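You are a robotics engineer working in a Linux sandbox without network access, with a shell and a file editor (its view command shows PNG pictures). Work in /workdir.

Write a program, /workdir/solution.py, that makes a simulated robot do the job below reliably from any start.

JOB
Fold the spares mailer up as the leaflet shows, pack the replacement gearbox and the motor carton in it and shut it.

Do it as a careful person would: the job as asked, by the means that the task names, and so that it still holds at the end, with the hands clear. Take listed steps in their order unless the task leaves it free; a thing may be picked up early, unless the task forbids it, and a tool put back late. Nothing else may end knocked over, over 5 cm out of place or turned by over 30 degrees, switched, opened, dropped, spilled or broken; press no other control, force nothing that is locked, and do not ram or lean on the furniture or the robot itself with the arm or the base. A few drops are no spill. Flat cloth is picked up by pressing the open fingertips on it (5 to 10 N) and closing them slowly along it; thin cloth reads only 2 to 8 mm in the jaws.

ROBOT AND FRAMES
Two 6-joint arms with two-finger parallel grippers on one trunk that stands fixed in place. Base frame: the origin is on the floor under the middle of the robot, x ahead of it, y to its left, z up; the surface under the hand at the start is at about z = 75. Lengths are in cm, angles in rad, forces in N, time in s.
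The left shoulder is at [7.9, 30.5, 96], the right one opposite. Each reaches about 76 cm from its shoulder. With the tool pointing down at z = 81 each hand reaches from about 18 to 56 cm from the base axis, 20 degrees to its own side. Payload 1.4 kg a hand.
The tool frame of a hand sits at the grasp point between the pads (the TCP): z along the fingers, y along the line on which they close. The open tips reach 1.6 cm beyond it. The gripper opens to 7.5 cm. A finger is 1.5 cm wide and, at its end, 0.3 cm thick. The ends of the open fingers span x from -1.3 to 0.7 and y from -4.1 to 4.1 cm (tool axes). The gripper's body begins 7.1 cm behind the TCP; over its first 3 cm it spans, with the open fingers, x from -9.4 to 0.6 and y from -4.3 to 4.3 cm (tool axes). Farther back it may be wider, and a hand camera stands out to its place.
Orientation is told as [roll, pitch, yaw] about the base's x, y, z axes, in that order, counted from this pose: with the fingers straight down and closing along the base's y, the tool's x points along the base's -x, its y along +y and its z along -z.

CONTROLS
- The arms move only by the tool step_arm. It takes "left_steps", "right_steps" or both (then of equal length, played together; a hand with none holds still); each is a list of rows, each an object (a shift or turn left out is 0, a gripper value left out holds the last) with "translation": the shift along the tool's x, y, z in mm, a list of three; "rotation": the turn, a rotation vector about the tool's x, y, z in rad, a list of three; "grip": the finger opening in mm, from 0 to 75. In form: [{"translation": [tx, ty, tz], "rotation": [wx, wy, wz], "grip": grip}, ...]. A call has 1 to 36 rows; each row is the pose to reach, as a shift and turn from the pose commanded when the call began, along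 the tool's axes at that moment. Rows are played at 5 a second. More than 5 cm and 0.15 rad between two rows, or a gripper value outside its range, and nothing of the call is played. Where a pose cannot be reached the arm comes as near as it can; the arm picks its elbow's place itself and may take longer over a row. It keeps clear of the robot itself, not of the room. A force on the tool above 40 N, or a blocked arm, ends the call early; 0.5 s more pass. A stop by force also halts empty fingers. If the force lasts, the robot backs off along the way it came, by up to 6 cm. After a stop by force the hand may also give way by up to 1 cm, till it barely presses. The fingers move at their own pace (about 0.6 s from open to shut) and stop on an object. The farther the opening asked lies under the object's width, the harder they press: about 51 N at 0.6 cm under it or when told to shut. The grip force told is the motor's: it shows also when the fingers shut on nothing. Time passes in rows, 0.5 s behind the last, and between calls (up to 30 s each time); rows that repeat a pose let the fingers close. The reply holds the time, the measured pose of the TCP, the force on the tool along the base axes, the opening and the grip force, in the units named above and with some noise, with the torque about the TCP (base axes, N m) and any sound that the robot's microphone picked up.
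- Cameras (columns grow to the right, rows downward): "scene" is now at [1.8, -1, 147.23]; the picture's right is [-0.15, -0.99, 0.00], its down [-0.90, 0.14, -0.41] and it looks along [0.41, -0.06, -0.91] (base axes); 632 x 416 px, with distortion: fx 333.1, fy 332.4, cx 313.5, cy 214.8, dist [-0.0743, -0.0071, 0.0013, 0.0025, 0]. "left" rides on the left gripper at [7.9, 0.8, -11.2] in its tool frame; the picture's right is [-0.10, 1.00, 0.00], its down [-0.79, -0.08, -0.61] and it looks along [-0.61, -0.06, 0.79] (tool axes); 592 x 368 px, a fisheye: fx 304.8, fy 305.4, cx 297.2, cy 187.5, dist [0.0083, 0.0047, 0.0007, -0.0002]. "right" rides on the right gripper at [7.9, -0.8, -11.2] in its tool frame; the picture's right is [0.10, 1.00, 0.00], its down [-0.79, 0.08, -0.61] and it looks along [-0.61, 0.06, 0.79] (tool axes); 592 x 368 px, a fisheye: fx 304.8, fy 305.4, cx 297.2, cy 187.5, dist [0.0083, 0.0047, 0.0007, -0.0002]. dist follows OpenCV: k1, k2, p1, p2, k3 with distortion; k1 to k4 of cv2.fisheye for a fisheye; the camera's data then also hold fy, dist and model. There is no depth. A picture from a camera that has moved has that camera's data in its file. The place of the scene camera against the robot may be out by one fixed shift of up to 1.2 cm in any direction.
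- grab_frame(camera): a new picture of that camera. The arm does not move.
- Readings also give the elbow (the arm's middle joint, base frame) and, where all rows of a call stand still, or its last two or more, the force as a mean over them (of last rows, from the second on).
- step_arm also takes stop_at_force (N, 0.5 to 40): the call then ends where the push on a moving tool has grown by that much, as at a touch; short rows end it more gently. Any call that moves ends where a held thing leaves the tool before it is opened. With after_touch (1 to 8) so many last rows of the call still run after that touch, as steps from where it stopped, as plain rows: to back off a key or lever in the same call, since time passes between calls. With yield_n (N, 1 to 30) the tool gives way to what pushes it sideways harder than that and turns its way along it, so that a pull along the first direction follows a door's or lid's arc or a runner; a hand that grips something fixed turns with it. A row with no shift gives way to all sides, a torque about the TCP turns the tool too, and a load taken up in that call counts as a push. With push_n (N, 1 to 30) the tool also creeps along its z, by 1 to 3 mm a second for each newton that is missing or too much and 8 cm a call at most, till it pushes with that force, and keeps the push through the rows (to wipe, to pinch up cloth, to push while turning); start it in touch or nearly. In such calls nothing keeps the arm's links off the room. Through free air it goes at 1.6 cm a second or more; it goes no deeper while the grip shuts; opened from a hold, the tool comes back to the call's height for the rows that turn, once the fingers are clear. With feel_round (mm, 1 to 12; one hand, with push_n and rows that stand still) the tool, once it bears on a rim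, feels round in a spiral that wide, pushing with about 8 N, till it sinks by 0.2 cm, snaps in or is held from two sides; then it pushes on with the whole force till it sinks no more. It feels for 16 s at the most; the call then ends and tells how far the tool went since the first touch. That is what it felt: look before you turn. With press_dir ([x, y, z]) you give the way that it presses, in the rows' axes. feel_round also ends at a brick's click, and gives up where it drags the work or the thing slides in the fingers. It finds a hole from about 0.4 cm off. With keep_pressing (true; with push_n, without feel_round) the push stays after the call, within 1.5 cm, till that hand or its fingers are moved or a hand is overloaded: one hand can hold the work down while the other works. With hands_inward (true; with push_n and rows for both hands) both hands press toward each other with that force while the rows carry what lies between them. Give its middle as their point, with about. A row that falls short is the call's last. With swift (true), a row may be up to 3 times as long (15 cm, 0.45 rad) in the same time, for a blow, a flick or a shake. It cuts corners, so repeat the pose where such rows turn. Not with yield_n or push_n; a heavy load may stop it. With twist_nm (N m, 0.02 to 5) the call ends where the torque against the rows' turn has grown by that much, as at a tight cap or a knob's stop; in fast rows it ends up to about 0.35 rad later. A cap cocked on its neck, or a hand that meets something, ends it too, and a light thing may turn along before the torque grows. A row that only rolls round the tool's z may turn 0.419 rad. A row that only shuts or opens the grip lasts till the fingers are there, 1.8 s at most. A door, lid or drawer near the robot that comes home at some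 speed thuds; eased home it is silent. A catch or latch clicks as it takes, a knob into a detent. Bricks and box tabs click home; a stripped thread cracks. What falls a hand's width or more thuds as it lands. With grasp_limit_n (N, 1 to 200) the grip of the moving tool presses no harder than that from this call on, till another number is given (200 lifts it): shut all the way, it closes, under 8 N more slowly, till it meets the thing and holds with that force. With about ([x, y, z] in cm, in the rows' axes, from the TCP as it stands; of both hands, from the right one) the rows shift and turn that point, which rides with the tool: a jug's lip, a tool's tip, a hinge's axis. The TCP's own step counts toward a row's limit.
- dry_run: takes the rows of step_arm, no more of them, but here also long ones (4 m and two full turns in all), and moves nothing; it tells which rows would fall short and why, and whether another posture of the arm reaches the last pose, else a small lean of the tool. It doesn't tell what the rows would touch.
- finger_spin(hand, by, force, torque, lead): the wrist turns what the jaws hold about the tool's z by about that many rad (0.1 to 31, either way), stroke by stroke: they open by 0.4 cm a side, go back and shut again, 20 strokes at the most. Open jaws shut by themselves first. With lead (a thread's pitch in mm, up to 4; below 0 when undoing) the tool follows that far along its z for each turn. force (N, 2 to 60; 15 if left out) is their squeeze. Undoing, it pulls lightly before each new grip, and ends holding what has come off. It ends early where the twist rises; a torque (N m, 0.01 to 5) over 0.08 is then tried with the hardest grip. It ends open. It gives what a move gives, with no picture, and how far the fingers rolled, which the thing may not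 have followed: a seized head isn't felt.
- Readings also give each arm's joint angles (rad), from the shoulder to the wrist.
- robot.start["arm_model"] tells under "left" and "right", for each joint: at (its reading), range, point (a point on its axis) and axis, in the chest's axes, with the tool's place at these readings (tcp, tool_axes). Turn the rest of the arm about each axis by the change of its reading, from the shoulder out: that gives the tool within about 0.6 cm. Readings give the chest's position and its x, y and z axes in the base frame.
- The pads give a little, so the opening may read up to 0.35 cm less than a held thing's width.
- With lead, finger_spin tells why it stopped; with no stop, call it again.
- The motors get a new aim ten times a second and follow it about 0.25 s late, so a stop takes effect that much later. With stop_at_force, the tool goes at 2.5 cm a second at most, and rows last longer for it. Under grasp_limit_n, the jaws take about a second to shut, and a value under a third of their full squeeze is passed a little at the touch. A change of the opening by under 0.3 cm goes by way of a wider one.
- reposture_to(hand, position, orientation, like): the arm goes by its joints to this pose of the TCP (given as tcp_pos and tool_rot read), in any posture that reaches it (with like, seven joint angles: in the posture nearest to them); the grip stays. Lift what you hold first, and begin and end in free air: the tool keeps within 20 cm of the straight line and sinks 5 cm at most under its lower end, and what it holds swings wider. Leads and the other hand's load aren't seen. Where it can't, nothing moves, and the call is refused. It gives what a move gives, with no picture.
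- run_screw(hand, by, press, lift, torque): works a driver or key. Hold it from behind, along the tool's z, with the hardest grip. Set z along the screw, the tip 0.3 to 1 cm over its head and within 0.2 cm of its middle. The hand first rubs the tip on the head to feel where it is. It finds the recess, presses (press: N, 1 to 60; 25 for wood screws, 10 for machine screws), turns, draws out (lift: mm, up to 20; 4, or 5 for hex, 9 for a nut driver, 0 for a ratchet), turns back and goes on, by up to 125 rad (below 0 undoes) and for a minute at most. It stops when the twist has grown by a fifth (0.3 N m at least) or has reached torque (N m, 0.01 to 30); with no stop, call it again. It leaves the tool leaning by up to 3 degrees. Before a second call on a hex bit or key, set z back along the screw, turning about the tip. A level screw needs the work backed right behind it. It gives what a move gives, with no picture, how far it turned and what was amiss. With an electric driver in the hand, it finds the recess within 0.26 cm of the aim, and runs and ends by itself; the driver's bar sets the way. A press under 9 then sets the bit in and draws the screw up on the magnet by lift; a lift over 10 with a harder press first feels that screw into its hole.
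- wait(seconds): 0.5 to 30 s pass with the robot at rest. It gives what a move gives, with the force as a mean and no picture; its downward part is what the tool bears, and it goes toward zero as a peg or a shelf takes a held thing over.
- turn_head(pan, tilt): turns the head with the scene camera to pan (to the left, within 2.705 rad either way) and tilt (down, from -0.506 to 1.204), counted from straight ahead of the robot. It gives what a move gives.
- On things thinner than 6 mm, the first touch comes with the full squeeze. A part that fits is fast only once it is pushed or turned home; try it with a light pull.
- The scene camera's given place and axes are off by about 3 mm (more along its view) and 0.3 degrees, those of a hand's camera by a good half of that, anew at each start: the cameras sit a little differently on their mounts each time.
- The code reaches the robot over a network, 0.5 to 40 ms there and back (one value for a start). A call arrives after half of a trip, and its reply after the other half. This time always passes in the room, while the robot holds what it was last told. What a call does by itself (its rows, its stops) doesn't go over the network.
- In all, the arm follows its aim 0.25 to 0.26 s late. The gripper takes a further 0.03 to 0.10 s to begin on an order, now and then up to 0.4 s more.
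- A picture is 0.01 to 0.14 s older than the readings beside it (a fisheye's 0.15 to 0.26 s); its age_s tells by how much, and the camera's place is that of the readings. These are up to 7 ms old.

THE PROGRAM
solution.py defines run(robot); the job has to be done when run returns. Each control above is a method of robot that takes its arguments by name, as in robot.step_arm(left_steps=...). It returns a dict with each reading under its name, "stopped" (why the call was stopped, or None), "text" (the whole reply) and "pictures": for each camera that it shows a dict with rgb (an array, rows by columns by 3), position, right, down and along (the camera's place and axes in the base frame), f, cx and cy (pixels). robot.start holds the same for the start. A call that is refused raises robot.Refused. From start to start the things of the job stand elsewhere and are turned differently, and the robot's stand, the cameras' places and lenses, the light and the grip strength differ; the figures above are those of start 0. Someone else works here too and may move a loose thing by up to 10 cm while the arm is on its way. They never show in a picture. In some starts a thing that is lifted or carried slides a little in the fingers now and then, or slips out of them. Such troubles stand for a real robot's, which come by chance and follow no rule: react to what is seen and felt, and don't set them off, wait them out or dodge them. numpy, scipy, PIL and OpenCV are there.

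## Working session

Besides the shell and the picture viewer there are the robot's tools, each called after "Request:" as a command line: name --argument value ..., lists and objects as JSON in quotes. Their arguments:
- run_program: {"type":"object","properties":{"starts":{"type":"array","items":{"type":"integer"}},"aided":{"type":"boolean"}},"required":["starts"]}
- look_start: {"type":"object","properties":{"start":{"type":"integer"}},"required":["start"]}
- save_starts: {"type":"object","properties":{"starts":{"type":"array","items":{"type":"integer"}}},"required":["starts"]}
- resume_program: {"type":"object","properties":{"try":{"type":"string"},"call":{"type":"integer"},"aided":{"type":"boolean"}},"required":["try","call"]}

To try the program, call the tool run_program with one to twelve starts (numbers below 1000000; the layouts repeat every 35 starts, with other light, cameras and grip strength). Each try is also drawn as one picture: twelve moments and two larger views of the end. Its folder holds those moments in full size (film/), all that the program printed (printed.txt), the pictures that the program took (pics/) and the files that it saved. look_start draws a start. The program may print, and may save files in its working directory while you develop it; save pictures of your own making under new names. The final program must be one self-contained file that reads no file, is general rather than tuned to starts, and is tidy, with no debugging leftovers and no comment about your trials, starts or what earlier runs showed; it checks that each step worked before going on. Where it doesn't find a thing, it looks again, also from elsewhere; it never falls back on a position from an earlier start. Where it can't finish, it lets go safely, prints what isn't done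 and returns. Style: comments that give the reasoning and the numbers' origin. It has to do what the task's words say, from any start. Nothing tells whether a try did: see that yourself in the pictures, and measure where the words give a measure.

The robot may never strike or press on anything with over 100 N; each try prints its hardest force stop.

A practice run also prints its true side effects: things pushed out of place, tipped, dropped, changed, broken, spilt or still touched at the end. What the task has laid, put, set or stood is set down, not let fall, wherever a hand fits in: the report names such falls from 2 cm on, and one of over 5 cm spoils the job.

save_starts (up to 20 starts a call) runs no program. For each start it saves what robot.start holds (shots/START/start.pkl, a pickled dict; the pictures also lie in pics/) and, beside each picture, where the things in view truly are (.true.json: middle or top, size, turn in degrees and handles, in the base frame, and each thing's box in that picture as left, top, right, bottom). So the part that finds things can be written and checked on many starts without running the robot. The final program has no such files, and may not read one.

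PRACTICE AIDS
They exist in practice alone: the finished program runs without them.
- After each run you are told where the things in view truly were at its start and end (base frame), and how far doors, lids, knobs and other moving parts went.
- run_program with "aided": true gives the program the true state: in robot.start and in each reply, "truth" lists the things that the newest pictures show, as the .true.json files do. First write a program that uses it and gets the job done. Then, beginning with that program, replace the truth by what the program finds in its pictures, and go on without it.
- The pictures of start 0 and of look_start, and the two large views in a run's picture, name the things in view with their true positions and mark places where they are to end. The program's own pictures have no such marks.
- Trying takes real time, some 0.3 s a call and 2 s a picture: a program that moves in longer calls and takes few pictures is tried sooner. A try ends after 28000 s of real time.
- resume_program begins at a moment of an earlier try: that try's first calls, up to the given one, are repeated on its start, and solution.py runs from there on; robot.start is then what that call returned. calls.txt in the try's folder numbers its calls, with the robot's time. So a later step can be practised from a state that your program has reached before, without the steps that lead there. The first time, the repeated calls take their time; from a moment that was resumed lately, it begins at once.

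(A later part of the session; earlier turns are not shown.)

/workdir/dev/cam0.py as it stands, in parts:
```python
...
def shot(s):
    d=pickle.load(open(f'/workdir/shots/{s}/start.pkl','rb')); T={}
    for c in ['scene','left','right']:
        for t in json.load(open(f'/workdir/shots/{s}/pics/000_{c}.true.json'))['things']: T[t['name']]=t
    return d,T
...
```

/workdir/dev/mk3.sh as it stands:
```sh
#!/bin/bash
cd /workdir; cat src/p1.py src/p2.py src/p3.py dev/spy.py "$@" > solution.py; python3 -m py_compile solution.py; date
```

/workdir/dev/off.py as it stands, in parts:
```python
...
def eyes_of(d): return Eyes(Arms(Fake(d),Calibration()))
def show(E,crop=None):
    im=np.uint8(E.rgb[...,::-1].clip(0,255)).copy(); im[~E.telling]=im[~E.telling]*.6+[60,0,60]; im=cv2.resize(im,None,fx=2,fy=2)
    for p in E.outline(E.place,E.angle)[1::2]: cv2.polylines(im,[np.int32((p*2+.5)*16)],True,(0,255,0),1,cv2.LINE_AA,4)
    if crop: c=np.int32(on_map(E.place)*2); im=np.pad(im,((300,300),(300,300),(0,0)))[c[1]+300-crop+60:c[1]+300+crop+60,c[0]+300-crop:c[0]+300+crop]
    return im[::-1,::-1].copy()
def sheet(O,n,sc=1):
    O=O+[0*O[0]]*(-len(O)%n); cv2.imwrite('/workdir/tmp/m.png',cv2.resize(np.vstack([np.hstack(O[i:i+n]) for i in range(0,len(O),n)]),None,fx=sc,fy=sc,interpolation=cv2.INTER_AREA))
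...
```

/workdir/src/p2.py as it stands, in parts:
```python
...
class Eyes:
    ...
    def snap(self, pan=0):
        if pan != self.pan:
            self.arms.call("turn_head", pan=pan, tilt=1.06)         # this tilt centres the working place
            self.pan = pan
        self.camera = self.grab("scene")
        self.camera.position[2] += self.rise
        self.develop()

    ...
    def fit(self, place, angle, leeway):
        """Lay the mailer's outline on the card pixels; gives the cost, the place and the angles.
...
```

View /workdir/tmp/m.png

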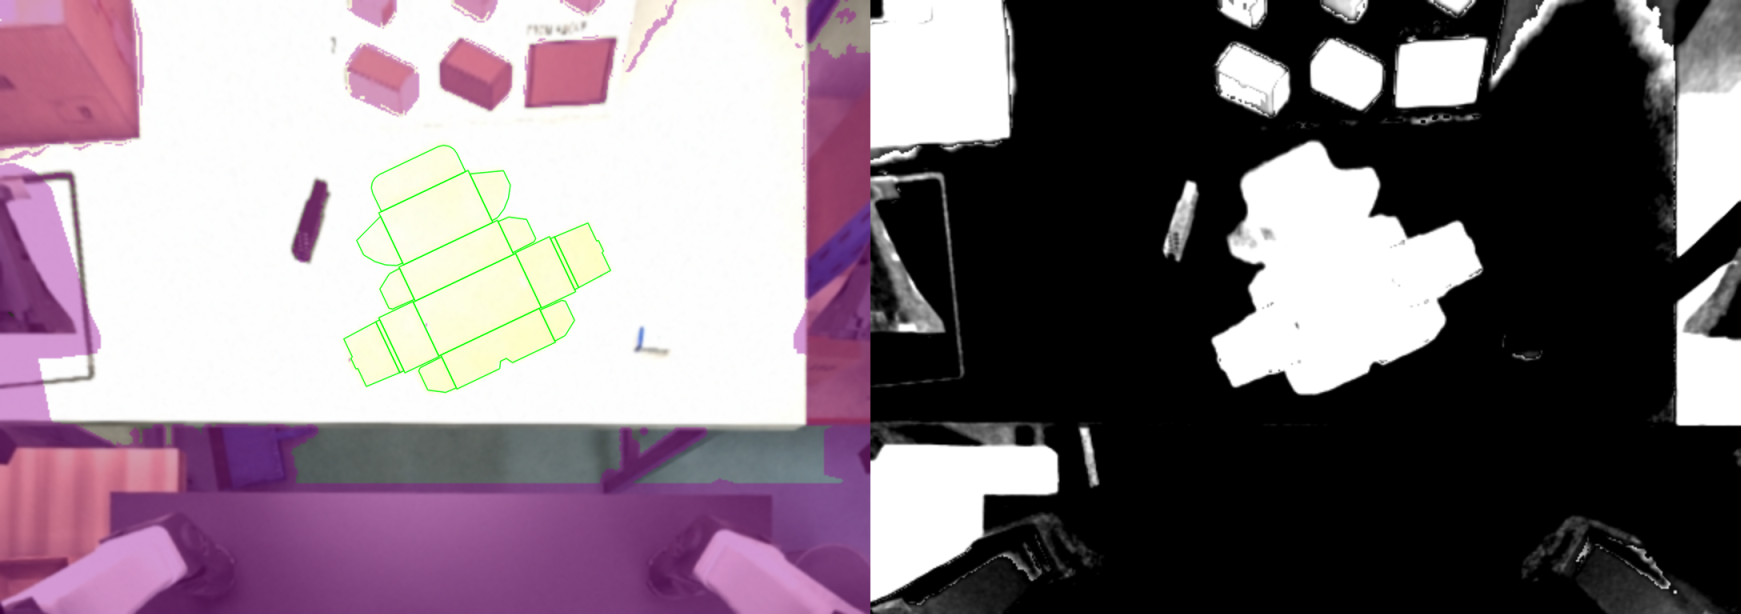

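```bash
cd /workdir && sed -n '520,$p' src/p3.py
```

```text
    def seat(self, work):
        """Press on a roll's inner edge until its tab clicks home."""
        w, clicks = self.side(work), self.arms.clicks
        top = w(6.9, 0, 6.3, 58, 15)
        self.move({work: [w(12, 0, 11, 58, 15), top.raised(2)]})
        for force in (10, 16, 22, 28):
            if self.arms.clicks == clicks:
                self.move({work: top.pushing(force * (0.25 * w.u - UP))}, 4, settle=2)
        self.move({work: self.lift_off(work) + [w(17, 3, 10, 30, 20)]}, 12)

    def wing(self, work):
        """Fold a wing of the upright lid: in a pinch up to square, as the lid would give way, then by a push."""
        self.hold(OTHER[work])
        w, angle = self.side(work), self.eyes.angle
        slope, start = angle["back wall"] + angle["lid"], angle[f"{work} wing"]
        along, normal = sind(slope) * UP - cosd(slope) * w.v, cosd(slope) * UP + sind(slope) * w.v
        crease = Crease(w(7.7, -5.3, 5.8).tip + 5 * along, w.u, normal)

        def holding(bend, grip=0.0):
            flap = crease.along(bend)
            axes = tool_axes(-unit(flap + 0.7 * along), unit(0.7 * flap - along))
            return Pose(crease.at(bend, 2.5) - 0.8 * along, axes, grip)

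        def pushing(out, ahead, *lean, grip=4.0):
            """The outer fingertip `out` from the crease and `ahead` of the lid."""
            axes, finger = w.lean(*lean), crease.point - 0.5 * along + out * w.u + ahead * normal
            return Pose(finger - grip / 2 * SIGN[work] * axes[:, 1], axes, grip)

        first = np.clip(start, 30, 88)
        grasp = holding(first, 5.5).shifted(crease.at(start, 3.4) - crease.at(first, 3.4))
        self.move({work: [w(17, 3, 10, 30, 20, 3.5), grasp.backed(6), grasp]})
        self.pinch(work, holding(first))
        self.move({work: [holding((first + 88) / 2), holding(88)]}, 10)
        self.move({work: [pushing(0.2, 2.6, 3, 52, grip=2), pushing(0.1, 3.1, 8, 52).pushing(-1.5 * w.u)]}, 4, settle=1)
        self.move({work: [pushing(-1.5, 2.7, 25, 52).pushing(-2.3 * w.u - normal),
                          pushing(-3, 0.3, 38, 55).pushing(-2.2 * w.u - 1.5 * normal)]}, 6)
        self.arms.wait(12)
        self.move({work: [pushing(-1.5, 3, 38, 50), pushing(0.7, 4, 30, 50), pushing(2.5, 7, 30, 45),
                          w(20, 3, 13, 30, 20)]}, 12)

    # ---- the parts

    def locate(self, name):
        """Where a part lies on the table, by the head camera or else by the hands'; the hands must be parked."""
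        for pan in PANS:
            self.eyes.snap(pan)
            place = self.eyes.find_part(name)
            if place is not None:
                return place
        for hand, x, y in [(hand, x, y) for x, y in ((48, 36), (33, 32), (52, 14)) for hand in HANDS]:
            spot = np.array([x, SIGN[hand] * y])
            self.move({hand: self.arms.sweep(hand, Side(hand, (*spot, 0))(0, 12, 23, 0, 15, 7.5))}, settle=2)
            place = self.eyes.find_part(name, self.eyes.from_hand(hand), spot, 22)
            self.park(hand)
            if place is not None:
                return place
        raise Failed(f"the {name} is not to be seen")

    def crowding(self, pose):
        """By how much a hand's bulk comes nearer than 3 cm to the card that stands up from the table."""
        share = np.linspace(0, 1, 8)[:, None, None]
        edges = np.vstack([(corners + share * (np.roll(corners, 1, 0) - corners)).reshape(-1, 3)
                           for corners, _ in fold(self.eyes.place, self.eyes.angle).values()])
        gaps = np.linalg.norm(edges[edges[:, 2] > TABLE + 1, None] - pose.bulk(), axis=2)
        return 5 - gaps.min(initial=5)

    def grasp_for(self, place):
        """The hand, the pose and its lean to grip a part across its width; rolled aside only if need be."""
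        options = [(abs(roll) + cost + 30 * (SIGN[hand] * place[1] < 0), hand, roll, lean, flip)
                   for hand in HANDS for roll in range(-33, 34, 3) for flip in (0, np.pi)
                   for cost, lean in ((0, 22), (1, 33), (7, 6), (8, -12))]
        fitting = []
        for cost, hand, roll, lean, flip in sorted(options):
            if fitting and cost > min(fitting)[0]:
                break
            axes = Rotation.from_euler("ZXY", [place[2] + flip, np.radians(roll), -np.radians(lean)]).as_matrix()
            grasp = Pose([place[0], place[1], TABLE + 0.5 + 1.2 * abs(sind(roll))], axes @ TOOL_DOWN, 6.5)
            way = [grasp.backed(8), grasp.backed(4), grasp]
            room = min(self.arms.room(hand, pose) for pose in way[::2])
            # Close to the robot, only dry_run knows all that the arm keeps clear of.
            if room > 0.06 and (place[0] > 35 or self.arms.reaches(hand, [way[0], grasp.shifted([-0.5, 0, 0])])):
                cost += 20 * max(0.3 - room, 0) + 15 * max(map(self.crowding, way))
                fitting.append((cost, len(fitting), hand, grasp, lean))
        if not fitting:
            raise Failed("a part lies out of reach")
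        return min(fitting)[2:]

    def handy(self, place):
        """Whether a part can be gripped with enough lean for the gripper's body to pass between the wings."""
        return self.grasp_for(place)[2] > 20

    def pick(self, name, place):
        """Lift a part from about `place`; gives the hand and its lean."""
        hand, grasp, lean = self.grasp_for(place)
        for slack in (1.2, 2, 2, 2):    # the wrist's play alone can put 1.5 cm between two looks
            # A last look from close by is more exact, and shows if someone has moved the part.
            above = grasp.backed(8)
            if abs(place[1] - self.eyes.place[1]) < 16:     # come down from above the open lid
                self.move({hand: self.arms.sweep(hand, above.raised(15))})
            for view in (above, above.raised(7)):
                self.move({hand: self.arms.sweep(hand, view)}, settle=2)
                seen = self.eyes.find_part(name, self.eyes.from_hand(hand), place)
                if seen is not None:
                    break
            else:
                raise Failed(f"the hand's camera doesn't see the {name}")
            seen[2] = place[2] + wrap(seen[2] - place[2], np.pi)
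            if np.linalg.norm((seen - place) * [1, 1, 5]) < slack:
                grasp = grasp.carried(place, seen)
                break
            place, last_hand = seen, hand
            hand, grasp, lean = self.grasp_for(place)
            if hand != last_hand:
                self.withdraw()
        else:
            raise Failed(f"the {name} shows in a new place at each look")
        self.move({hand: [grasp.backed(4), grasp.raised(1.8 * abs(grasp.axes[2, 1]))]}, 10)
        self.taken_from = grasp.gripping(0)
        self.move({hand: self.taken_from}, settle=2)
        self.carry(hand, [self.taken_from.backed(4)])
        return hand, lean

    def carry(self, hand, path, speed=20):
        """Move a part that is held, and make sure that it still is."""
        if self.holds_part(hand):
            self.move({hand: path}, speed, settle=1)
        if not self.holds_part(hand):
            raise Failed("the part isn't in the fingers")

    def put_down(self, hand, pose, over=4):
        self.carry(hand, self.arms.sweep(hand, pose.backed(over)))
        self.carry(hand, [pose.backed(1), pose], 10)
        self.move({hand: pose.gripping(6)}, settle=1)
        self.move({hand: pose.gripping(6).backed(7)})

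    def set_aside(self, name, place):
        """Move a part to a free spot nearby that is out of the way and easy to reach."""
        length, width, _ = PARTS[name]
        hand, lean = self.pick(name, place)
        mailer = paint(self.eyes.outline(self.eyes.place, self.eyes.angle)) > 0
        on_table, out_of_way = (cv2.erode(distance_from(mask), np.ones((int(length * PER_CM), 1))) - width / 2
                                for mask in (~self.free | mailer, self.busy))
        stretch = np.hypot(MAP_X - SHOULDER[0], abs(MAP_Y) - SHOULDER[1]) - 25 * sind(lean)    # of the wrist
        cost = (np.hypot(MAP_X - place[0], MAP_Y - place[1]) / 5 + (stretch - 39).clip(0)
                - 9 * np.minimum(on_table, 4) - 6 * np.minimum(out_of_way, 2))
        cost[(MAP_X < 35) | (MAP_Y * SIGN[hand] < 0) | (abs(MAP_Y) > 48) | (stretch > 46)] = np.inf
        spot = [MAP_X.flat[cost.argmin()], MAP_Y.flat[cost.argmin()], TABLE + 0.55]
        self.put_down(hand, Pose(spot, turn([0, -np.radians(lean), 0]) @ TOOL_DOWN))
        self.park(hand)

    def packed(self, name):
        """Whether a part lies in the box, within the 13.6 cm that the wings leave free when they come down.

        The gearbox must also be far enough back to leave room for the carton.
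        """
        there, spare = self.eyes.find_in_box(name), (13.6 - PARTS[name][0]) / 2
        return there is not None and abs(there[0]) < spare and (name != "gearbox" or there[1] < -1.4)

    def pack(self, name):
        """Set a part down in the box: the gearbox along the back wall, the carton a finger's width before it."""
        if self.holder or np.any(abs(self.way_to_middle()) > [4, 4, 0.3]):
            self.hold(self.holder or "left")
            self.let_go()
            self.park()
            self.eyes.look()
        if self.packed(name):
            return
        u, v, there = 0, -2.6 if name == "gearbox" else 1.6, self.eyes.find_in_box(name)
        play = 0.9                      # how far the hand can go off the middle before it bends a wing

        def at(u, v, z, grip=0.0):
            """The nearer the lid, the more the hand rolls away from it; in front it lets the head see the part."""
            w, roll = self.side(hand), np.interp(v, (-2.6, 1.6, 3), (14, 0, -9))
            return Pose(w(u, v, z).tip, w.lean(0, roll) @ w.lean().T @ w.lean(lean, 0, 90), grip)

        if there is None:
            place = self.locate(name)
            if not self.handy(place):
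                self.set_aside(name, place)
                place = self.locate(name)
            hand, lean = self.pick(name, place)
            if abs(place[1] - self.eyes.place[1]) < 16:
                self.carry(hand, [self.taken_from.raised(23), at(21, 3, 23)])
            # Low over the table, then over the side wall and in front of the wing.
            self.carry(hand, self.arms.sweep(hand, at(21, 3, 5)) + [at(17, 4, 8.3), at(0, 4, 8.3), at(0, 3, 8)])
            if name == "gearbox":       # it has only 2 cm to spare at each end, and may have slid in the fingers
                self.eyes.snap()
                there = self.eyes.find_in_box(name, self.height(hand) - 0.9)
                if there is None or abs(there[0]) > 1.8 + play:
                    raise Failed("the gearbox hangs askew in the fingers")
                u = np.clip(-SIGN[hand] * there[0], -play, play)
            self.carry(hand, [at(u, 1.6, 7.6), at(u, v, 3.5), at(u, v, 1.1)], 8)
        else:                           # it is in the box already, but not where it should be
            hand, lean = "left" if there[0] > 0 else "right", 22
            u = -min(abs(there[0]) / 2, play)
            there = abs(there[0]) + u, np.clip(there[1], -2.6, 2.2)
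            self.move({hand: self.arms.sweep(hand, at(20, 4, 10)) + [at(there[0], 4, 9), at(there[0], 1.6, 8)]})
            self.move({hand: [at(there[0], 0.8 * there[1], z, 4.2) for z in (4, 1.1)]}, 8)
            self.move({hand: at(*there, 1.1)}, 5, settle=2)
            self.carry(hand, [at(*there, 1.6), at(u, v, 1.6), at(u, v, 1.1)], 5)
        opened = PARTS[name][1] + 0.45
        self.move({hand: at(u, v, 1.1, opened)}, settle=1)
        self.move({hand: at(u, v, 3.5, opened)}, 8)
        self.move({hand: [at(u, 1.6, 8, opened), at(0, 4, 9), at(20, 5, 11)]})
        self.park()
        self.eyes.look()
        if not self.packed(name):
            raise Failed(f"the {name} doesn't lie right in the box")

    # ---- the lid

    def mend_wings(self):
        """Fold a wing again if a hand has brushed it back: short of square, it would land on the side wall."""
        self.eyes.look({f"{hand} wing": 94 for hand in HANDS})
        for hand in [hand for hand in HANDS if self.eyes.angle[f"{hand} wing"] < 88]:
            self.wing(hand)
            self.check({f"{hand} wing": 94})

    def fold_tuck(self):
        """Pinch the tuck flap and bend it, pushing the lid back so that it doesn't fold instead.

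        At a bend of about 100 degrees the finger meets the wing, and any more would force that open.
        """
        work, hold = "left", "right"
        self.hold(hold)
        w, angle, held = self.side(work), self.eyes.angle, self.arms.aim[hold]
        hinge = Crease(w(3.7, -HALF_WIDTH - HEIGHT * cosd(angle["back wall"]), 5.95).tip, w.v, UP)

        def holding(lid, flap, grip=0.0, force=0.0):
            """On the flap, with the lid and the flap so many degrees above the level."""
            axes = tool_axes(-cosd(42) * hinge.along(flap) - sind(42) * w.u,
                             cosd(42) * w.u - sind(42) * hinge.along(flap))
            return Pose(hinge.at(lid, LID) + 2.5 * hinge.along(flap), axes, grip, force * hinge.along(lid + 90))

        lid = 180 - angle["back wall"] - angle["lid"]
        flap = lid - angle["tuck flap"]
        first = min(flap, 85)
        grasp = holding(lid, first, 5.5).shifted(3.6 * (hinge.along(flap) - hinge.along(first)))
        self.move({work: [w(20, 0, 18, 35, 10, 5.5, 45), grasp.backed(6), grasp]})
        self.pinch(work, holding(lid, first))
        self.move({work: [holding(110, 50, 0, 2), holding(117, 13, 0, 3)],
                   hold: [held.pushing(held.force + pull * w.v) for pull in (1.5, 3.5)]}, 8)
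        self.arms.wait(10)
        grasp = holding(112, 55)
        self.move({work: grasp, hold: held}, 8)
        self.move({work: grasp.gripping(4)}, settle=1)
        self.move({work: [grasp.gripping(4).backed(6), w(20, -3, 16, 45, 15), w(26, 4, 14, 20, 10)]})

    def lower_lid(self):
        """Turn the box sideways, and press lid and flap down like a roof with the open right hand astride."""
        if np.any(abs(self.way_to_middle(SIDEWAYS)) > [4, 6, 0.3]):
            self.hold("right", SIDEWAYS)
            self.let_go()
            self.eyes.look()
        w, h, angle = self.side("right"), self.side("left"), self.eyes.angle
        foot = Crease(w(HALF_WIDTH, 0, CARD / 2).tip, h.u, UP)
        start, rest = 180 - angle["lid"] - angle["back wall"], angle["tuck flap"]

        def astride(rise, bend, forward=0.0, down=0.0, wall=89):
            """One fingertip on the lid, which is `rise` above the level, and the other on the flap."""
            ridge = foot.at(180 - wall, HEIGHT) + LID * foot.along(rise)
            near = ridge - 2 * foot.along(rise) + CARD / 2 * foot.along(rise + 90)
            far = ridge + 3.3 * foot.along(rise - bend) + CARD / 2 * foot.along(rise - bend + 90)
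            out, span = foot.polar(foot.point + far - near)
            out = max(out, 10)
            return Pose(near + span / 2 * foot.along(out), w.lean(out, 8), span, forward * h.u - down * UP)

        # The left hand keeps the box from sliding away.
        first, stop = astride(start, rest, wall=angle["back wall"]), h(HALF_WIDTH + CARD, 0, 3, 55, 10)
        self.move({"left": [h(14, 0, 8, 55, 10), stop.shifted(2 * h.u)], "right": [first.backed(8), first.backed(4)]})
        self.move({"left": stop, "right": first}, 6)
        way = [(start - 10, rest + 10, 2, 2.5), (min(start - 12, 75), rest + 15, 2, 3),
               (min(start - 14, 60), rest + 15, 1, 3), (45, rest + 12, 0, 3), (26, rest, 0, 3)]
        self.move({"right": [astride(*row) for row in way],
                   "left": [stop.pushing(-h.u)] * 2 + [stop.shifted(by * h.u) for by in (0, 3, 7)]}, 7, settle=2)
        self.move({"right": [astride(45, rest), astride(62, rest).backed(2), w(12, 0, 12, 60, 8, 7)],
                   "left": [h(13, 0, 5, 50, 10), h(14, 0, 14, 30, 10)]}, 10)

    def shut(self):
        """The left hand steers the flap in; the open right hand backs the box and presses the lid home."""
        w, h, angle = self.side("left"), self.side("right"), self.eyes.angle
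        hinge = Crease(h(HALF_WIDTH + 0.1, 0, 6).tip, w.u, UP)
        start, rest = 180 - angle["lid"] - angle["back wall"], angle["tuck flap"]

        def on_flap(rise, bend, out, push):
            normal = hinge.along(rise - bend + 90)
            tip = hinge.at(rise, LID) + 4 * hinge.along(rise - bend) + CARD * normal
            return Pose(tip, w.lean(out, 8), 0, -push * normal)

        def behind(out, forward=0.0, down=0.0):
            """One fingertip on the back wall; as the lean lessens, the other comes down on the lid."""
            tip = h(HALF_WIDTH + 0.2, 0, 3.6).tip + 3.5 * hinge.along(out)
            return Pose(tip, h.lean(out, 8), 7, forward * w.u - down * UP)

        self.move({"left": w(14, 0, 14, 30, 10), "right": h(12, 0, 12, 60, 8, 7)})
        if start > 22:                  # else the flap is behind the front wall already
            touch = on_flap(start, rest, 25, 0)
            self.move({"left": touch.raised(3), "right": behind(66).shifted(3 * h.u)})
            self.move({"left": [touch, on_flap(max(start - 10, 40), rest + 12, 25, 1.5)],
                       "right": [behind(66).shifted(2 * h.u), behind(66, 0.5)]}, 5)
            # Bent past square with the lid still high, the flap's edge passes over the front wall.
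            for flap, back in (((44, 88, 32, 2.7), (66, 2)), ((45, 104, 40, 3.8), (66, 3.2)),
                               ((47, 118, 42, 4.5), (66, 4)), ((36, 117, 42, 4.5), (58, 4)),
                               ((26, 110, 42, 4), (44, 4, 2))):
                self.move({"left": on_flap(*flap), "right": behind(*back)}, 4)
            self.move({"left": [on_flap(21, 95, 42, 2), w(6, 0, 7.5, 45, 8), w(11, 0, 9, 45, 8)],
                       "right": [behind(39, 2.5, 3.5), behind(39, 1, 3.5)]}, 6)
        else:
            self.move({"left": w(11, 0, 9, 45, 8), "right": [behind(39).shifted(2 * h.u + 3 * UP), behind(39)]}, 8)
        self.move({"right": [behind(30, 0.5, 5), behind(21, 0, 10)], "left": w(7.5, 0, 3.8, 55, 8)}, 4)
        # Squeeze the long walls upright, and hold it all shut until the creases have set.
        front = w(HALF_WIDTH + CARD, 0, 3.8, 55, 8)
        self.move({"right": [behind(21, 0, 7), behind(21, 10, 5), behind(21, 10, 9)],
                   "left": [front, front.pushing(-8.5 * w.u)]}, 4, settle=1)
        self.arms.wait(20)
        self.move({"right": [behind(21, 0, 4), behind(21), behind(21).shifted(h.u + 6 * UP)],
                   "left": [front, front.shifted(w.u), w(10, 0, 6, 55, 8)]}, 5)
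        # From above, a lid that is ajar looks much like a shut one; from behind, its edge stands out.
        self.park("left")
        self.move({"right": h(14, 0, 8, 30, 0, 7.5, 90)}, settle=2)
        gap = self.eyes.lid_height("right") - HEIGHT - CARD
        self.park()
        if gap > 0.8:
            raise Failed(f"the lid stands {gap:.1f} cm open")


def run(robot):
    job = Job(robot)
    stages = job.stages()
    for what, step, hoped in stages:
        try:
            job.insist(step, hoped)
        except (Failed, robot.Refused) as trouble:
            print(f"Could not {what}: {trouble}.")
            print("Not done either:", ", ".join(stage[0] for stage in stages) or "nothing else")
            return
    print("The mailer is folded, packed and shut.")
```

```bash
cd /workdir && cat > tmp/t_all2.py <<'E'
exec(open('/workdir/dev/off.py').read())
O=[];P=[]
for s in (1070,1058,1062,1083):
    d,T=shot(s); E=eyes_of(d); E.pan=0; E.snap(); m=T['spares mailer']; p=np.array([*m['centre'][:2],np.radians(m['yaw'])])
    c,E.place,_=E.fit(p,E.angle,{}); O.append(show(E,220)); E.rgb=np.dstack([E.card*255]*3); P.append(show(E,220))
sheet(O+P,4,.8)
E
python3 tmp/t_all2.py
```

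```text
(no output)
```

View /workdir/tmp/m.png

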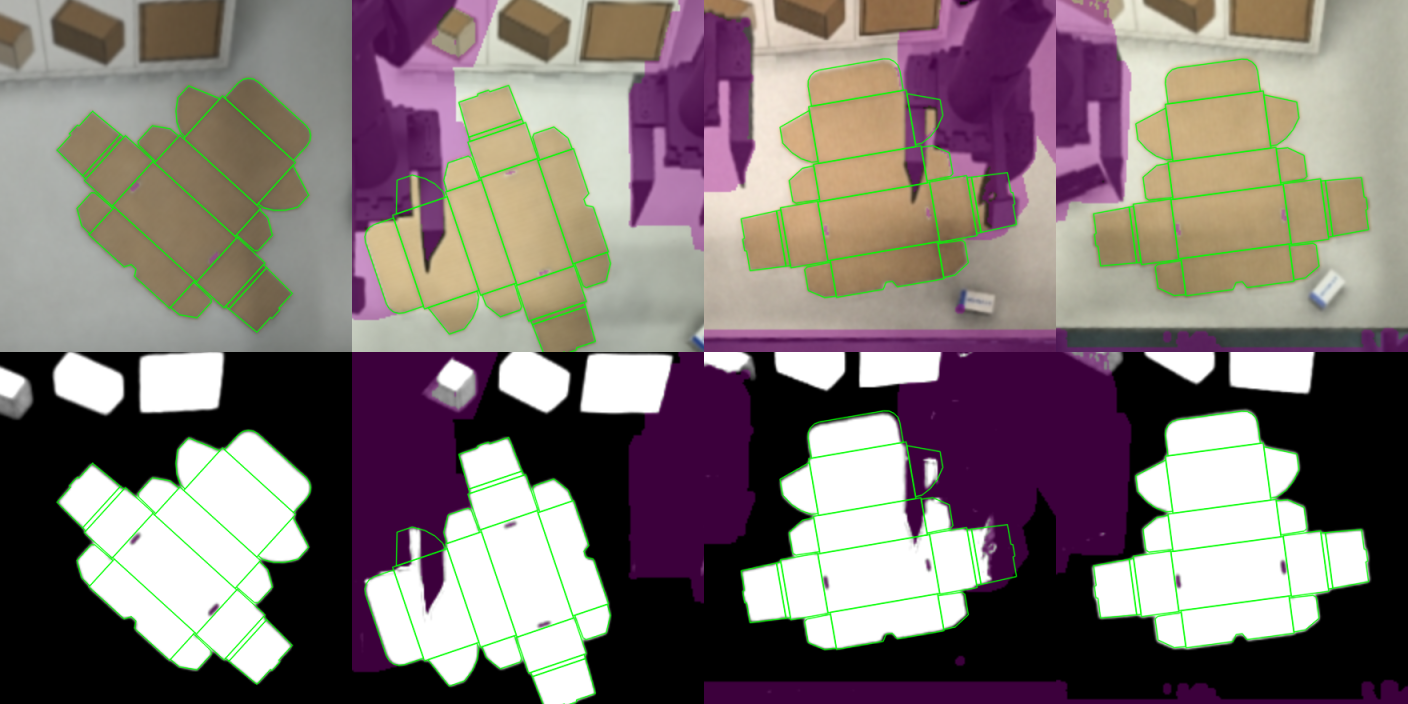

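```bash
cd /workdir && dev/mk3.sh
```

```text
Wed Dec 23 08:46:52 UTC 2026
```

Request:
run_program --starts '[216,224,225,226,227,228,229,230,231,232,233,234]' --aided true

```text
start 216: the program ran to its end; ended at 673 s after 386 calls; force stops 0; side effects: none; picture: runs/075_start216/film.png
truly, at the start (base frame, cm): spares mailer middle [47.6, -5.0, 75.1], turned -65.0 degrees; replacement gearbox middle [59.5, 19.9, 76.0], turned -18.0 degrees; spares mailer inside top [47.9, -4.8, 75.3], turned -65.0 degrees; motor carton middle [41.7, -31.9, 76.0], turned -96.0 degrees; spares mailer right front ear middle [45.4, -17.7, 75.1], turned to -0.0 degrees (shut 90.0, open 0.0); spares mailer front wall middle [40.7, -8.3, 75.1], turned to 0.0 degrees (shut 90.0, open 0.0); spares mailer right outer wall middle [52.6, -15.7, 75.1], turned to -0.0 degrees (shut 90.0, open 0.0); spares mailer right wall top middle [54.1, -18.6, 75.1], turned to -0.0 degrees (shut 90.0, open 0.0); spares mailer right inner wall middle [55.4, -21.5, 75.1], turned to -0.0 degrees (shut 90.0, open 0.0); spares mailer left front ear middle [36.3, 1.3, 75.1], turned to -0.0 degrees (shut 90.0, open 0.0); spares mailer right back ear middle [58.8, -11.3, 75.1], turned to 0.0 degrees (shut 90.0, open 0.0); spares mailer left outer wall middle [42.5, 5.7, 75.1], turned to -0.0 degrees (shut 90.0, open 0.0); spares mailer back wall middle [54.4, -1.7, 75.1], turned to -0.0 degrees (shut 90.0, open 0.0); packing box middle [-2.0, 58.0, 79.0], turned 3.0 degrees; packing box lid middle [-2.5, 67.0, 89.0], turned to 105.0 degrees (shut 0.0, open 120.0); spares mailer left wall top middle [41.1, 8.6, 75.1], turned to -0.0 degrees (shut 90.0, open 0.0)
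truly, at the end (base frame, cm): spares mailer middle [41.1, 0.0, 75.1], turned 179.0 degrees; replacement gearbox middle [41.6, -3.0, 76.3], turned -179.0 degrees; spares mailer inside top [41.1, -0.4, 75.3], turned 179.0 degrees; spares mailer right wall top middle [32.6, 0.2, 81.1], turned to 80.0 degrees (shut 90.0, open 0.0); spares mailer front wall middle [41.2, 4.6, 78.1], turned to 91.1 degrees (shut 90.0, open 0.0); spares mailer back wall middle [41.0, -4.7, 78.1], turned to 89.5 degrees (shut 90.0, open 0.0); spares mailer right back ear middle [32.5, -2.5, 78.0], turned to 89.4 degrees (shut 90.0, open 0.0); spares mailer right outer wall middle [32.2, 0.2, 78.1], turned to 89.6 degrees (shut 90.0, open 0.0); spares mailer right lid wing middle [33.5, -0.2, 78.7], turned to 93.7 degrees (shut 90.0, open 0.0); spares mailer lid middle [41.1, -0.2, 80.8], turned to 93.5 degrees (shut 90.0, open 0.0)
truly, parts that move: spares mailer right front ear turns from 90 (shut) to 0 (open) degrees: -0 at the start, -21.6 to 155.6 on the way, 89.4 at the end; spares mailer front wall turns from 90 (shut) to 0 (open) degrees: 0 at the start, 0 to 145.9 on the way, 91.1 at the end; spares mailer right outer wall turns from 90 (shut) to 0 (open) degrees: -0 at the start, -0 to 90.5 on the way, 89.6 at the end; spares mailer right wall top turns from 90 (shut) to 0 (open) degrees: -0 at the start, -0 to 93 on the way, 80 at the end; spares mailer right inner wall turns from 90 (shut) to 0 (open) degrees: -0 at the start, -0 to 110 on the way, 99.2 at the end; spares mailer left front ear turns from 90 (shut) to 0 (open) degrees: -0 at the start, -21.6 to 154 on the way, 89.4 at the end; spares mailer right back ear turns from 90 (shut) to 0 (open) degrees: 0 at the start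, -14.7 to 138 on the way, 89.4 at the end; spares mailer left outer wall turns from 90 (shut) to 0 (open) degrees: -0 at the start, -0 to 90.5 on the way, 89.6 at the end
The mailer is folded, packed and shut.

start 224: the program ran to its end; ended at 630 s after 350 calls; force stops 0; side effects: none; picture: runs/075_start224/film.png
truly, at the start (base frame, cm): spares mailer middle [47.4, 10.4, 75.1], turned 55.0 degrees; replacement gearbox middle [54.7, 32.2, 76.0], turned 27.0 degrees; spares mailer inside top [47.1, 10.6, 75.3], turned 55.0 degrees; motor carton middle [53.1, -19.2, 76.0], turned -107.0 degrees; spares mailer tuck flap middle [29.3, 23.0, 75.1], turned to -0.0 degrees (shut 90.0, open 0.0); spares mailer right lid wing middle [40.7, 27.0, 75.1], turned to 0.0 degrees (shut 90.0, open 0.0); packing box middle [-2.0, 68.0, 79.0], turned 3.0 degrees; packing box lid middle [-2.5, 77.0, 89.0], turned to 105.0 degrees (shut 0.0, open 120.0); spares mailer lid middle [35.1, 19.0, 75.1], turned to -0.0 degrees (shut 90.0, open 0.0); spares mailer right back ear middle [47.3, 23.3, 75.1], turned to 0.0 degrees (shut 90.0, open 0.0); clipboard middle [50.5, 76.0, 75.9], turned -84.0 degrees; spares mailer left inner wall middle [37.0, -4.6, 75.1], turned to -0.0 degrees (shut 90.0, open 0.0); spares mailer left lid wing middle [29.5, 10.9, 75.1], turned to 0.0 degrees (shut 90.0, open 0.0); spares mailer back wall middle [41.2, 14.8, 75.1], turned to -0.0 degrees (shut 90.0, open 0.0)
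truly, at the end (base frame, cm): spares mailer middle [40.3, -0.1, 75.1], turned -178.0 degrees; replacement gearbox middle [40.6, -3.0, 76.3], turned -177.0 degrees; spares mailer inside top [40.3, -0.5, 75.3], turned -178.0 degrees; spares mailer front wall middle [40.2, 4.6, 78.1], turned to 89.2 degrees (shut 90.0, open 0.0); spares mailer tuck flap middle [40.2, 4.3, 78.0], turned to 88.0 degrees (shut 90.0, open 0.0); spares mailer right wall top middle [31.8, -0.3, 81.1], turned to 79.8 degrees (shut 90.0, open 0.0); spares mailer back wall middle [40.4, -4.6, 78.1], turned to 91.3 degrees (shut 90.0, open 0.0); spares mailer lid middle [40.3, -0.1, 80.8], turned to 91.5 degrees (shut 90.0, open 0.0); spares mailer right lid wing middle [32.8, -0.4, 78.7], turned to 95.6 degrees (shut 90.0, open 0.0); spares mailer right outer wall middle [31.5, -0.3, 78.1], turned to 89.6 degrees (shut 90.0, open 0.0)
truly, parts that move: spares mailer tuck flap turns from 90 (shut) to 0 (open) degrees: -0 at the start, -0.3 to 138.8 on the way, 88 at the end; spares mailer right lid wing turns from 90 (shut) to 0 (open) degrees: 0 at the start, 0 to 163.5 on the way, 95.6 at the end; packing box lid turns from 0 (shut) to 120 (open) degrees: 105 at the start, 105 to 105 on the way, 105 at the end; spares mailer lid turns from 90 (shut) to 0 (open) degrees: -0 at the start, -9.3 to 91.7 on the way, 91.5 at the end; spares mailer right back ear turns from 90 (shut) to 0 (open) degrees: 0 at the start, -12.8 to 142.8 on the way, 89.4 at the end; spares mailer left inner wall turns from 90 (shut) to 0 (open) degrees: -0 at the start, -0 to 108.8 on the way, 98.2 at the end; spares mailer left lid wing turns from 90 (shut) to 0 (open) degrees: 0 at the start, 0 to 162.6 on the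 way, 95.4 at the end; spares mailer back wall turns from 90 (shut) to 0 (open) degrees: -0 at the start, -0.1 to 142.3 on the way, 91.3 at the end
The mailer is folded, packed and shut.

start 225: the program ran to its end; ended at 643 s after 358 calls; force stops 0; side effects: none; picture: runs/075_start225/film.png
truly, at the start (base frame, cm): spares mailer middle [48.0, -2.7, 75.1], turned 146.0 degrees; replacement gearbox middle [40.0, 35.8, 76.0], turned 109.0 degrees; spares mailer inside top [47.8, -3.0, 75.3], turned 146.0 degrees; motor carton middle [38.9, -39.8, 76.0], turned -100.0 degrees; spares mailer right inner wall middle [32.9, 7.5, 75.1], turned to -0.0 degrees (shut 90.0, open 0.0); spares mailer right wall top middle [35.5, 5.8, 75.1], turned to -0.0 degrees (shut 90.0, open 0.0); spares mailer right outer wall middle [38.2, 3.9, 75.1], turned to -0.0 degrees (shut 90.0, open 0.0); spares mailer right front ear middle [43.5, 9.4, 75.1], turned to -0.0 degrees (shut 90.0, open 0.0); spares mailer right back ear middle [35.1, -3.0, 75.1], turned to 0.0 degrees (shut 90.0, open 0.0); spares mailer right lid wing middle [31.5, -9.6, 75.1], turned to 0.0 degrees (shut 90.0, open 0.0); spares mailer tuck flap middle [35.6, -21.0, 75.1], turned to -0.0 degrees (shut 90.0, open 0.0); spares mailer lid middle [39.6, -15.2, 75.1], turned to -0.0 degrees (shut 90.0, open 0.0); spares mailer front wall middle [52.2, 3.6, 75.1], turned to 0.0 degrees (shut 90.0, open 0.0); spares mailer back wall middle [43.7, -9.0, 75.1], turned to -0.0 degrees (shut 90.0, open 0.0); spares mailer left lid wing middle [47.7, -20.6, 75.1], turned to 0.0 degrees (shut 90.0, open 0.0); spares mailer left back ear middle [52.5, -14.8, 75.1], turned to 0.0 degrees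 (shut 90.0, open 0.0)
truly, at the end (base frame, cm): spares mailer middle [40.4, 0.5, 75.1], turned -176.0 degrees; replacement gearbox middle [40.7, -2.7, 76.3], turned 4.0 degrees; spares mailer inside top [40.4, 0.1, 75.3], turned -176.0 degrees; spares mailer right back ear middle [32.1, -2.7, 77.9], turned to 89.4 degrees (shut 90.0, open 0.0); spares mailer right wall top middle [31.9, -0.1, 81.1], turned to 82.0 degrees (shut 90.0, open 0.0); spares mailer back wall middle [40.7, -4.1, 78.1], turned to 91.3 degrees (shut 90.0, open 0.0); spares mailer front wall middle [40.0, 5.1, 78.1], turned to 89.1 degrees (shut 90.0, open 0.0); spares mailer tuck flap middle [40.1, 4.8, 78.0], turned to 87.9 degrees (shut 90.0, open 0.0); spares mailer right lid wing middle [33.0, -0.2, 78.7], turned to 97.8 degrees (shut 90.0, open 0.0); spares mailer right outer wall middle [31.6, -0.2, 78.1], turned to 89.6 degrees (shut 90.0, open 0.0); spares mailer right inner wall middle [32.3, -0.1, 78.3], turned to 97.3 degrees (shut 90.0, open 0.0); spares mailer lid middle [40.4, 0.4, 80.8], turned to 91.7 degrees (shut 90.0, open 0.0)
truly, parts that move: spares mailer right inner wall turns from 90 (shut) to 0 (open) degrees: -0 at the start, -0 to 111.6 on the way, 97.3 at the end; spares mailer right wall top turns from 90 (shut) to 0 (open) degrees: -0 at the start, -0 to 93.7 on the way, 82 at the end; spares mailer right outer wall turns from 90 (shut) to 0 (open) degrees: -0 at the start, -0 to 90.5 on the way, 89.6 at the end; spares mailer right front ear turns from 90 (shut) to 0 (open) degrees: -0 at the start, -24.9 to 152.1 on the way, 89.4 at the end; spares mailer right back ear turns from 90 (shut) to 0 (open) degrees: 0 at the start, -14.1 to 157.3 on the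 way, 89.4 at the end; spares mailer right lid wing turns from 90 (shut) to 0 (open) degrees: 0 at the start, 0 to 165 on the way, 97.8 at the end; spares mailer tuck flap turns from 90 (shut) to 0 (open) degrees: -0 at the start, -0.9 to 116.4 on the way, 87.9 at the end; spares mailer lid turns from 90 (shut) to 0 (open) degrees: -0 at the start, -11.9 to 91.7 on the way, 91.7 at the end
The mailer is folded, packed and shut.

start 226: the program ran to its end; ended at 634 s after 359 calls; force stops 0; side effects: none; picture: runs/075_start226/film.png
truly, at the start (base frame, cm): spares mailer middle [46.4, 1.2, 75.1], turned -162.0 degrees; replacement gearbox middle [48.2, 24.6, 76.0], turned -179.0 degrees; spares mailer inside top [46.5, 0.8, 75.3], turned -162.0 degrees; motor carton middle [32.5, -15.9, 76.0], turned -170.0 degrees; spares mailer right inner wall middle [29.0, -4.6, 75.1], turned to -0.0 degrees (shut 90.0, open 0.0); spares mailer right wall top middle [32.0, -3.6, 75.1], turned to -0.0 degrees (shut 90.0, open 0.0); spares mailer right back ear middle [38.8, -9.2, 75.1], turned to 0.0 degrees (shut 90.0, open 0.0); spares mailer right outer wall middle [35.2, -2.5, 75.1], turned to -0.0 degrees (shut 90.0, open 0.0); spares mailer right lid wing middle [41.8, -16.1, 75.1], turned to 0.0 degrees (shut 90.0, open 0.0); spares mailer right front ear middle [34.0, 4.9, 75.1], turned to -0.0 degrees (shut 90.0, open 0.0); spares mailer back wall middle [48.8, -6.0, 75.1], turned to -0.0 degrees (shut 90.0, open 0.0); spares mailer lid middle [51.1, -13.1, 75.1], turned to -0.0 degrees (shut 90.0, open 0.0); spares mailer front wall middle [44.0, 8.4, 75.1], turned to 0.0 degrees (shut 90.0, open 0.0); spares mailer tuck flap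 middle [53.4, -19.8, 75.1], turned to -0.0 degrees (shut 90.0, open 0.0); spares mailer left back ear middle [58.7, -2.5, 75.1], turned to 0.0 degrees (shut 90.0, open 0.0); spares mailer left lid wing middle [60.4, -9.9, 75.1], turned to 0.0 degrees (shut 90.0, open 0.0)
truly, at the end (base frame, cm): spares mailer middle [40.6, 0.5, 75.1], turned -179.0 degrees; replacement gearbox middle [41.0, -2.7, 76.3], turned 1.0 degrees; spares mailer inside top [40.6, 0.1, 75.3], turned -179.0 degrees; motor carton middle [40.2, 1.5, 76.3], turned -179.0 degrees; spares mailer front wall middle [40.5, 5.1, 78.1], turned to 91.2 degrees (shut 90.0, open 0.0); spares mailer back wall middle [40.6, -4.2, 78.1], turned to 89.4 degrees (shut 90.0, open 0.0); spares mailer right back ear middle [32.1, -2.3, 78.0], turned to 89.4 degrees (shut 90.0, open 0.0); spares mailer tuck flap middle [40.5, 4.8, 78.0], turned to 85.9 degrees (shut 90.0, open 0.0); spares mailer right wall top middle [32.0, 0.4, 81.1], turned to 80.4 degrees (shut 90.0, open 0.0); spares mailer right lid wing middle [33.0, 0.0, 78.7], turned to 94.8 degrees (shut 90.0, open 0.0); spares mailer right inner wall middle [32.4, 0.4, 78.3], turned to 98.8 degrees (shut 90.0, open 0.0); spares mailer right outer wall middle [31.7, 0.4, 78.1], turned to 89.6 degrees (shut 90.0, open 0.0); spares mailer lid middle [40.6, 0.3, 80.8], turned to 93.5 degrees (shut 90.0, open 0.0)
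truly, parts that move: spares mailer right inner wall turns from 90 (shut) to 0 (open) degrees: -0 at the start, -0 to 110.5 on the way, 98.8 at the end; spares mailer right wall top turns from 90 (shut) to 0 (open) degrees: -0 at the start, -0 to 92.6 on the way, 80.4 at the end; spares mailer right back ear turns from 90 (shut) to 0 (open) degrees: 0 at the start, -10.5 to 150.8 on the way, 89.4 at the end; spares mailer right outer wall turns from 90 (shut) to 0 (open) degrees: -0 at the start, -0 to 90.5 on the way, 89.6 at the end; spares mailer right lid wing turns from 90 (shut) to 0 (open) degrees: 0 at the start, 0 to 164.5 on the way, 94.8 at the end; spares mailer right front ear turns from 90 (shut) to 0 (open) degrees: -0 at the start, -19.1 to 148.7 on the way, 89.4 at the end; spares mailer back wall turns from 90 (shut) to 0 (open) degrees: -0 at the start, -0.1 to 141.2 on the way, 89.4 at the end; spares mailer lid turns from 90 (shut) to 0 (open) degrees: -0 at the start, -11.9 to 96.1 on the way, 93.5 at the end
The mailer is folded, packed and shut.

start 227: the program ran to its end; ended at 606 s after 347 calls; force stops 0; side effects: none; picture: runs/075_start227/film.png
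truly, at the start (base frame, cm): spares mailer middle [39.4, -12.2, 75.1], turned -147.0 degrees; replacement gearbox middle [31.6, 19.3, 76.0], turned -82.0 degrees; spares mailer inside top [39.6, -12.5, 75.3], turned -147.0 degrees; motor carton middle [34.1, -44.3, 76.0], turned 36.0 degrees; spares mailer right back ear middle [34.7, -24.2, 75.1], turned to 0.0 degrees (shut 90.0, open 0.0); spares mailer right lid wing middle [39.5, -30.1, 75.1], turned to 0.0 degrees (shut 90.0, open 0.0); spares mailer front wall middle [35.2, -5.9, 75.1], turned to 0.0 degrees (shut 90.0, open 0.0); spares mailer right inner wall middle [24.1, -22.3, 75.1], turned to -0.0 degrees (shut 90.0, open 0.0); spares mailer right wall top middle [26.8, -20.5, 75.1], turned to -0.0 degrees (shut 90.0, open 0.0); spares mailer right outer wall middle [29.5, -18.7, 75.1], turned to -0.0 degrees (shut 90.0, open 0.0); spares mailer right front ear middle [26.5, -11.8, 75.1], turned to -0.0 degrees (shut 90.0, open 0.0); spares mailer left front ear middle [44.1, -0.2, 75.1], turned to -0.0 degrees (shut 90.0, open 0.0); spares mailer back wall middle [43.6, -18.6, 75.1], turned to -0.0 degrees (shut 90.0, open 0.0); spares mailer lid middle [47.7, -24.8, 75.1], turned to -0.0 degrees (shut 90.0, open 0.0); spares mailer tuck flap middle [51.6, -30.7, 75.1], turned to -0.0 degrees (shut 90.0, open 0.0); spares mailer left outer wall middle [49.3, -5.7, 75.1], turned to -0.0 degrees (shut 90.0, open 0.0)
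truly, at the end (base frame, cm): spares mailer middle [40.3, 1.0, 75.1], turned -176.0 degrees; replacement gearbox middle [41.1, -2.0, 76.3], turned -174.0 degrees; spares mailer inside top [40.3, 0.6, 75.3], turned -176.0 degrees; spares mailer front wall middle [40.0, 5.6, 78.1], turned to 89.2 degrees (shut 90.0, open 0.0); spares mailer tuck flap middle [40.0, 5.3, 78.0], turned to 87.9 degrees (shut 90.0, open 0.0); spares mailer right back ear middle [32.0, -2.2, 77.9], turned to 89.4 degrees (shut 90.0, open 0.0); spares mailer right wall top middle [31.8, 0.4, 81.1], turned to 80.5 degrees (shut 90.0, open 0.0); spares mailer back wall middle [40.6, -3.6, 78.1], turned to 91.3 degrees (shut 90.0, open 0.0); clipboard middle [40.5, 66.0, 75.9], turned -84.0 degrees; spares mailer lid middle [40.3, 0.9, 80.8], turned to 91.7 degrees (shut 90.0, open 0.0); spares mailer right lid wing middle [32.8, 0.3, 78.7], turned to 95.0 degrees (shut 90.0, open 0.0); spares mailer right inner wall middle [32.2, 0.4, 78.3], turned to 98.7 degrees (shut 90.0, open 0.0); spares mailer right outer wall middle [31.4, 0.4, 78.1], turned to 89.6 degrees (shut 90.0, open 0.0)
truly, parts that move: spares mailer right back ear turns from 90 (shut) to 0 (open) degrees: 0 at the start, -13.4 to 137.1 on the way, 89.4 at the end; spares mailer right lid wing turns from 90 (shut) to 0 (open) degrees: 0 at the start, 0 to 163.7 on the way, 95 at the end; spares mailer front wall turns from 90 (shut) to 0 (open) degrees: 0 at the start, 0 to 147.5 on the way, 89.2 at the end; spares mailer right inner wall turns from 90 (shut) to 0 (open) degrees: -0 at the start, -0 to 110.1 on the way, 98.7 at the end; spares mailer right wall top turns from 90 (shut) to 0 (open) degrees: -0 at the start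, -0 to 93.8 on the way, 80.5 at the end; spares mailer right outer wall turns from 90 (shut) to 0 (open) degrees: -0 at the start, -0 to 90.4 on the way, 89.6 at the end; spares mailer right front ear turns from 90 (shut) to 0 (open) degrees: -0 at the start, -26.2 to 147 on the way, 89.4 at the end; spares mailer left front ear turns from 90 (shut) to 0 (open) degrees: -0 at the start, -26.2 to 151.7 on the way, 89.4 at the end
The mailer is folded, packed and shut.

start 228: the program ran to its end; ended at 648 s after 364 calls; force stops 0; side effects: none; picture: runs/075_start228/film.png
truly, at the start (base frame, cm): spares mailer middle [39.0, -1.1, 75.1], turned 84.0 degrees; replacement gearbox middle [46.5, 38.8, 76.0], turned 106.0 degrees; spares mailer inside top [38.6, -1.0, 75.3], turned 84.0 degrees; motor carton middle [33.8, -30.8, 76.0], turned 41.0 degrees; spares mailer left back ear middle [30.4, -10.7, 75.1], turned to 0.0 degrees (shut 90.0, open 0.0); spares mailer left outer wall middle [37.7, -12.8, 75.1], turned to -0.0 degrees (shut 90.0, open 0.0); spares mailer left wall top middle [37.3, -16.0, 75.1], turned to -0.0 degrees (shut 90.0, open 0.0); spares mailer left lid wing middle [23.0, -9.2, 75.1], turned to 0.0 degrees (shut 90.0, open 0.0); spares mailer left inner wall middle [37.0, -19.2, 75.1], turned to -0.0 degrees (shut 90.0, open 0.0); spares mailer back wall middle [31.4, -0.2, 75.1], turned to -0.0 degrees (shut 90.0, open 0.0); spares mailer right back ear middle [32.7, 10.2, 75.1], turned to 0.0 degrees (shut 90.0, open 0.0); spares mailer left front ear middle [45.2, -12.3, 75.1], turned to -0.0 degrees (shut 90.0, open 0.0); spares mailer right lid wing middle [25.1, 10.3, 75.1], turned to 0.0 degrees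 (shut 90.0, open 0.0); spares mailer lid middle [24.0, 0.6, 75.1], turned to -0.0 degrees (shut 90.0, open 0.0); spares mailer right wall top middle [40.6, 13.9, 75.1], turned to -0.0 degrees (shut 90.0, open 0.0); spares mailer right outer wall middle [40.3, 10.7, 75.1], turned to -0.0 degrees (shut 90.0, open 0.0)
truly, at the end (base frame, cm): spares mailer middle [40.9, -0.5, 75.1], turned -179.0 degrees; replacement gearbox middle [41.0, -3.6, 76.3], turned 1.0 degrees; spares mailer inside top [40.9, -0.9, 75.3], turned -179.0 degrees; motor carton middle [40.5, 0.6, 76.3], turned 1.0 degrees; spares mailer front wall middle [40.8, 4.2, 78.1], turned to 89.1 degrees (shut 90.0, open 0.0); spares mailer tuck flap middle [40.8, 3.9, 78.0], turned to 87.9 degrees (shut 90.0, open 0.0); spares mailer right wall top middle [32.3, -0.6, 81.1], turned to 80.4 degrees (shut 90.0, open 0.0); spares mailer right back ear middle [32.4, -3.2, 77.9], turned to 89.4 degrees (shut 90.0, open 0.0); spares mailer back wall middle [40.9, -5.1, 78.1], turned to 91.3 degrees (shut 90.0, open 0.0); spares mailer right lid wing middle [33.3, -0.8, 78.7], turned to 94.7 degrees (shut 90.0, open 0.0); spares mailer right inner wall middle [32.7, -0.6, 78.3], turned to 98.8 degrees (shut 90.0, open 0.0); spares mailer right outer wall middle [32.0, -0.6, 78.1], turned to 89.6 degrees (shut 90.0, open 0.0); spares mailer lid middle [40.9, -0.5, 80.8], turned to 91.7 degrees (shut 90.0, open 0.0)
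truly, parts that move: spares mailer left back ear turns from 90 (shut) to 0 (open) degrees: 0 at the start, -9 to 135.6 on the way, 89.4 at the end; spares mailer left outer wall turns from 90 (shut) to 0 (open) degrees: -0 at the start, -0 to 90.4 on the way, 89.6 at the end; spares mailer left wall top turns from 90 (shut) to 0 (open) degrees: -0 at the start, -0 to 89.6 on the way, 80.4 at the end; spares mailer left lid wing turns from 90 (shut) to 0 (open) degrees: 0 at the start, 0 to 162 on the way, 94 at the end; spares mailer left inner wall turns from 90 (shut) to 0 (open) degrees: -0 at the start, -0 to 108 on the way, 98.6 at the end; spares mailer back wall turns from 90 (shut) to 0 (open) degrees: -0 at the start, -0 to 140.5 on the way, 91.3 at the end; spares mailer right back ear turns from 90 (shut) to 0 (open) degrees: 0 at the start, -9 to 134.5 on the way, 89.4 at the end; spares mailer left front ear turns from 90 (shut) to 0 (open) degrees: -0 at the start, -15 to 144.6 on the way, 89.4 at the end
The mailer is folded, packed and shut.

start 229: the program ran to its end; ended at 615 s after 342 calls; force stops 0; side effects: none; picture: runs/075_start229/film.png
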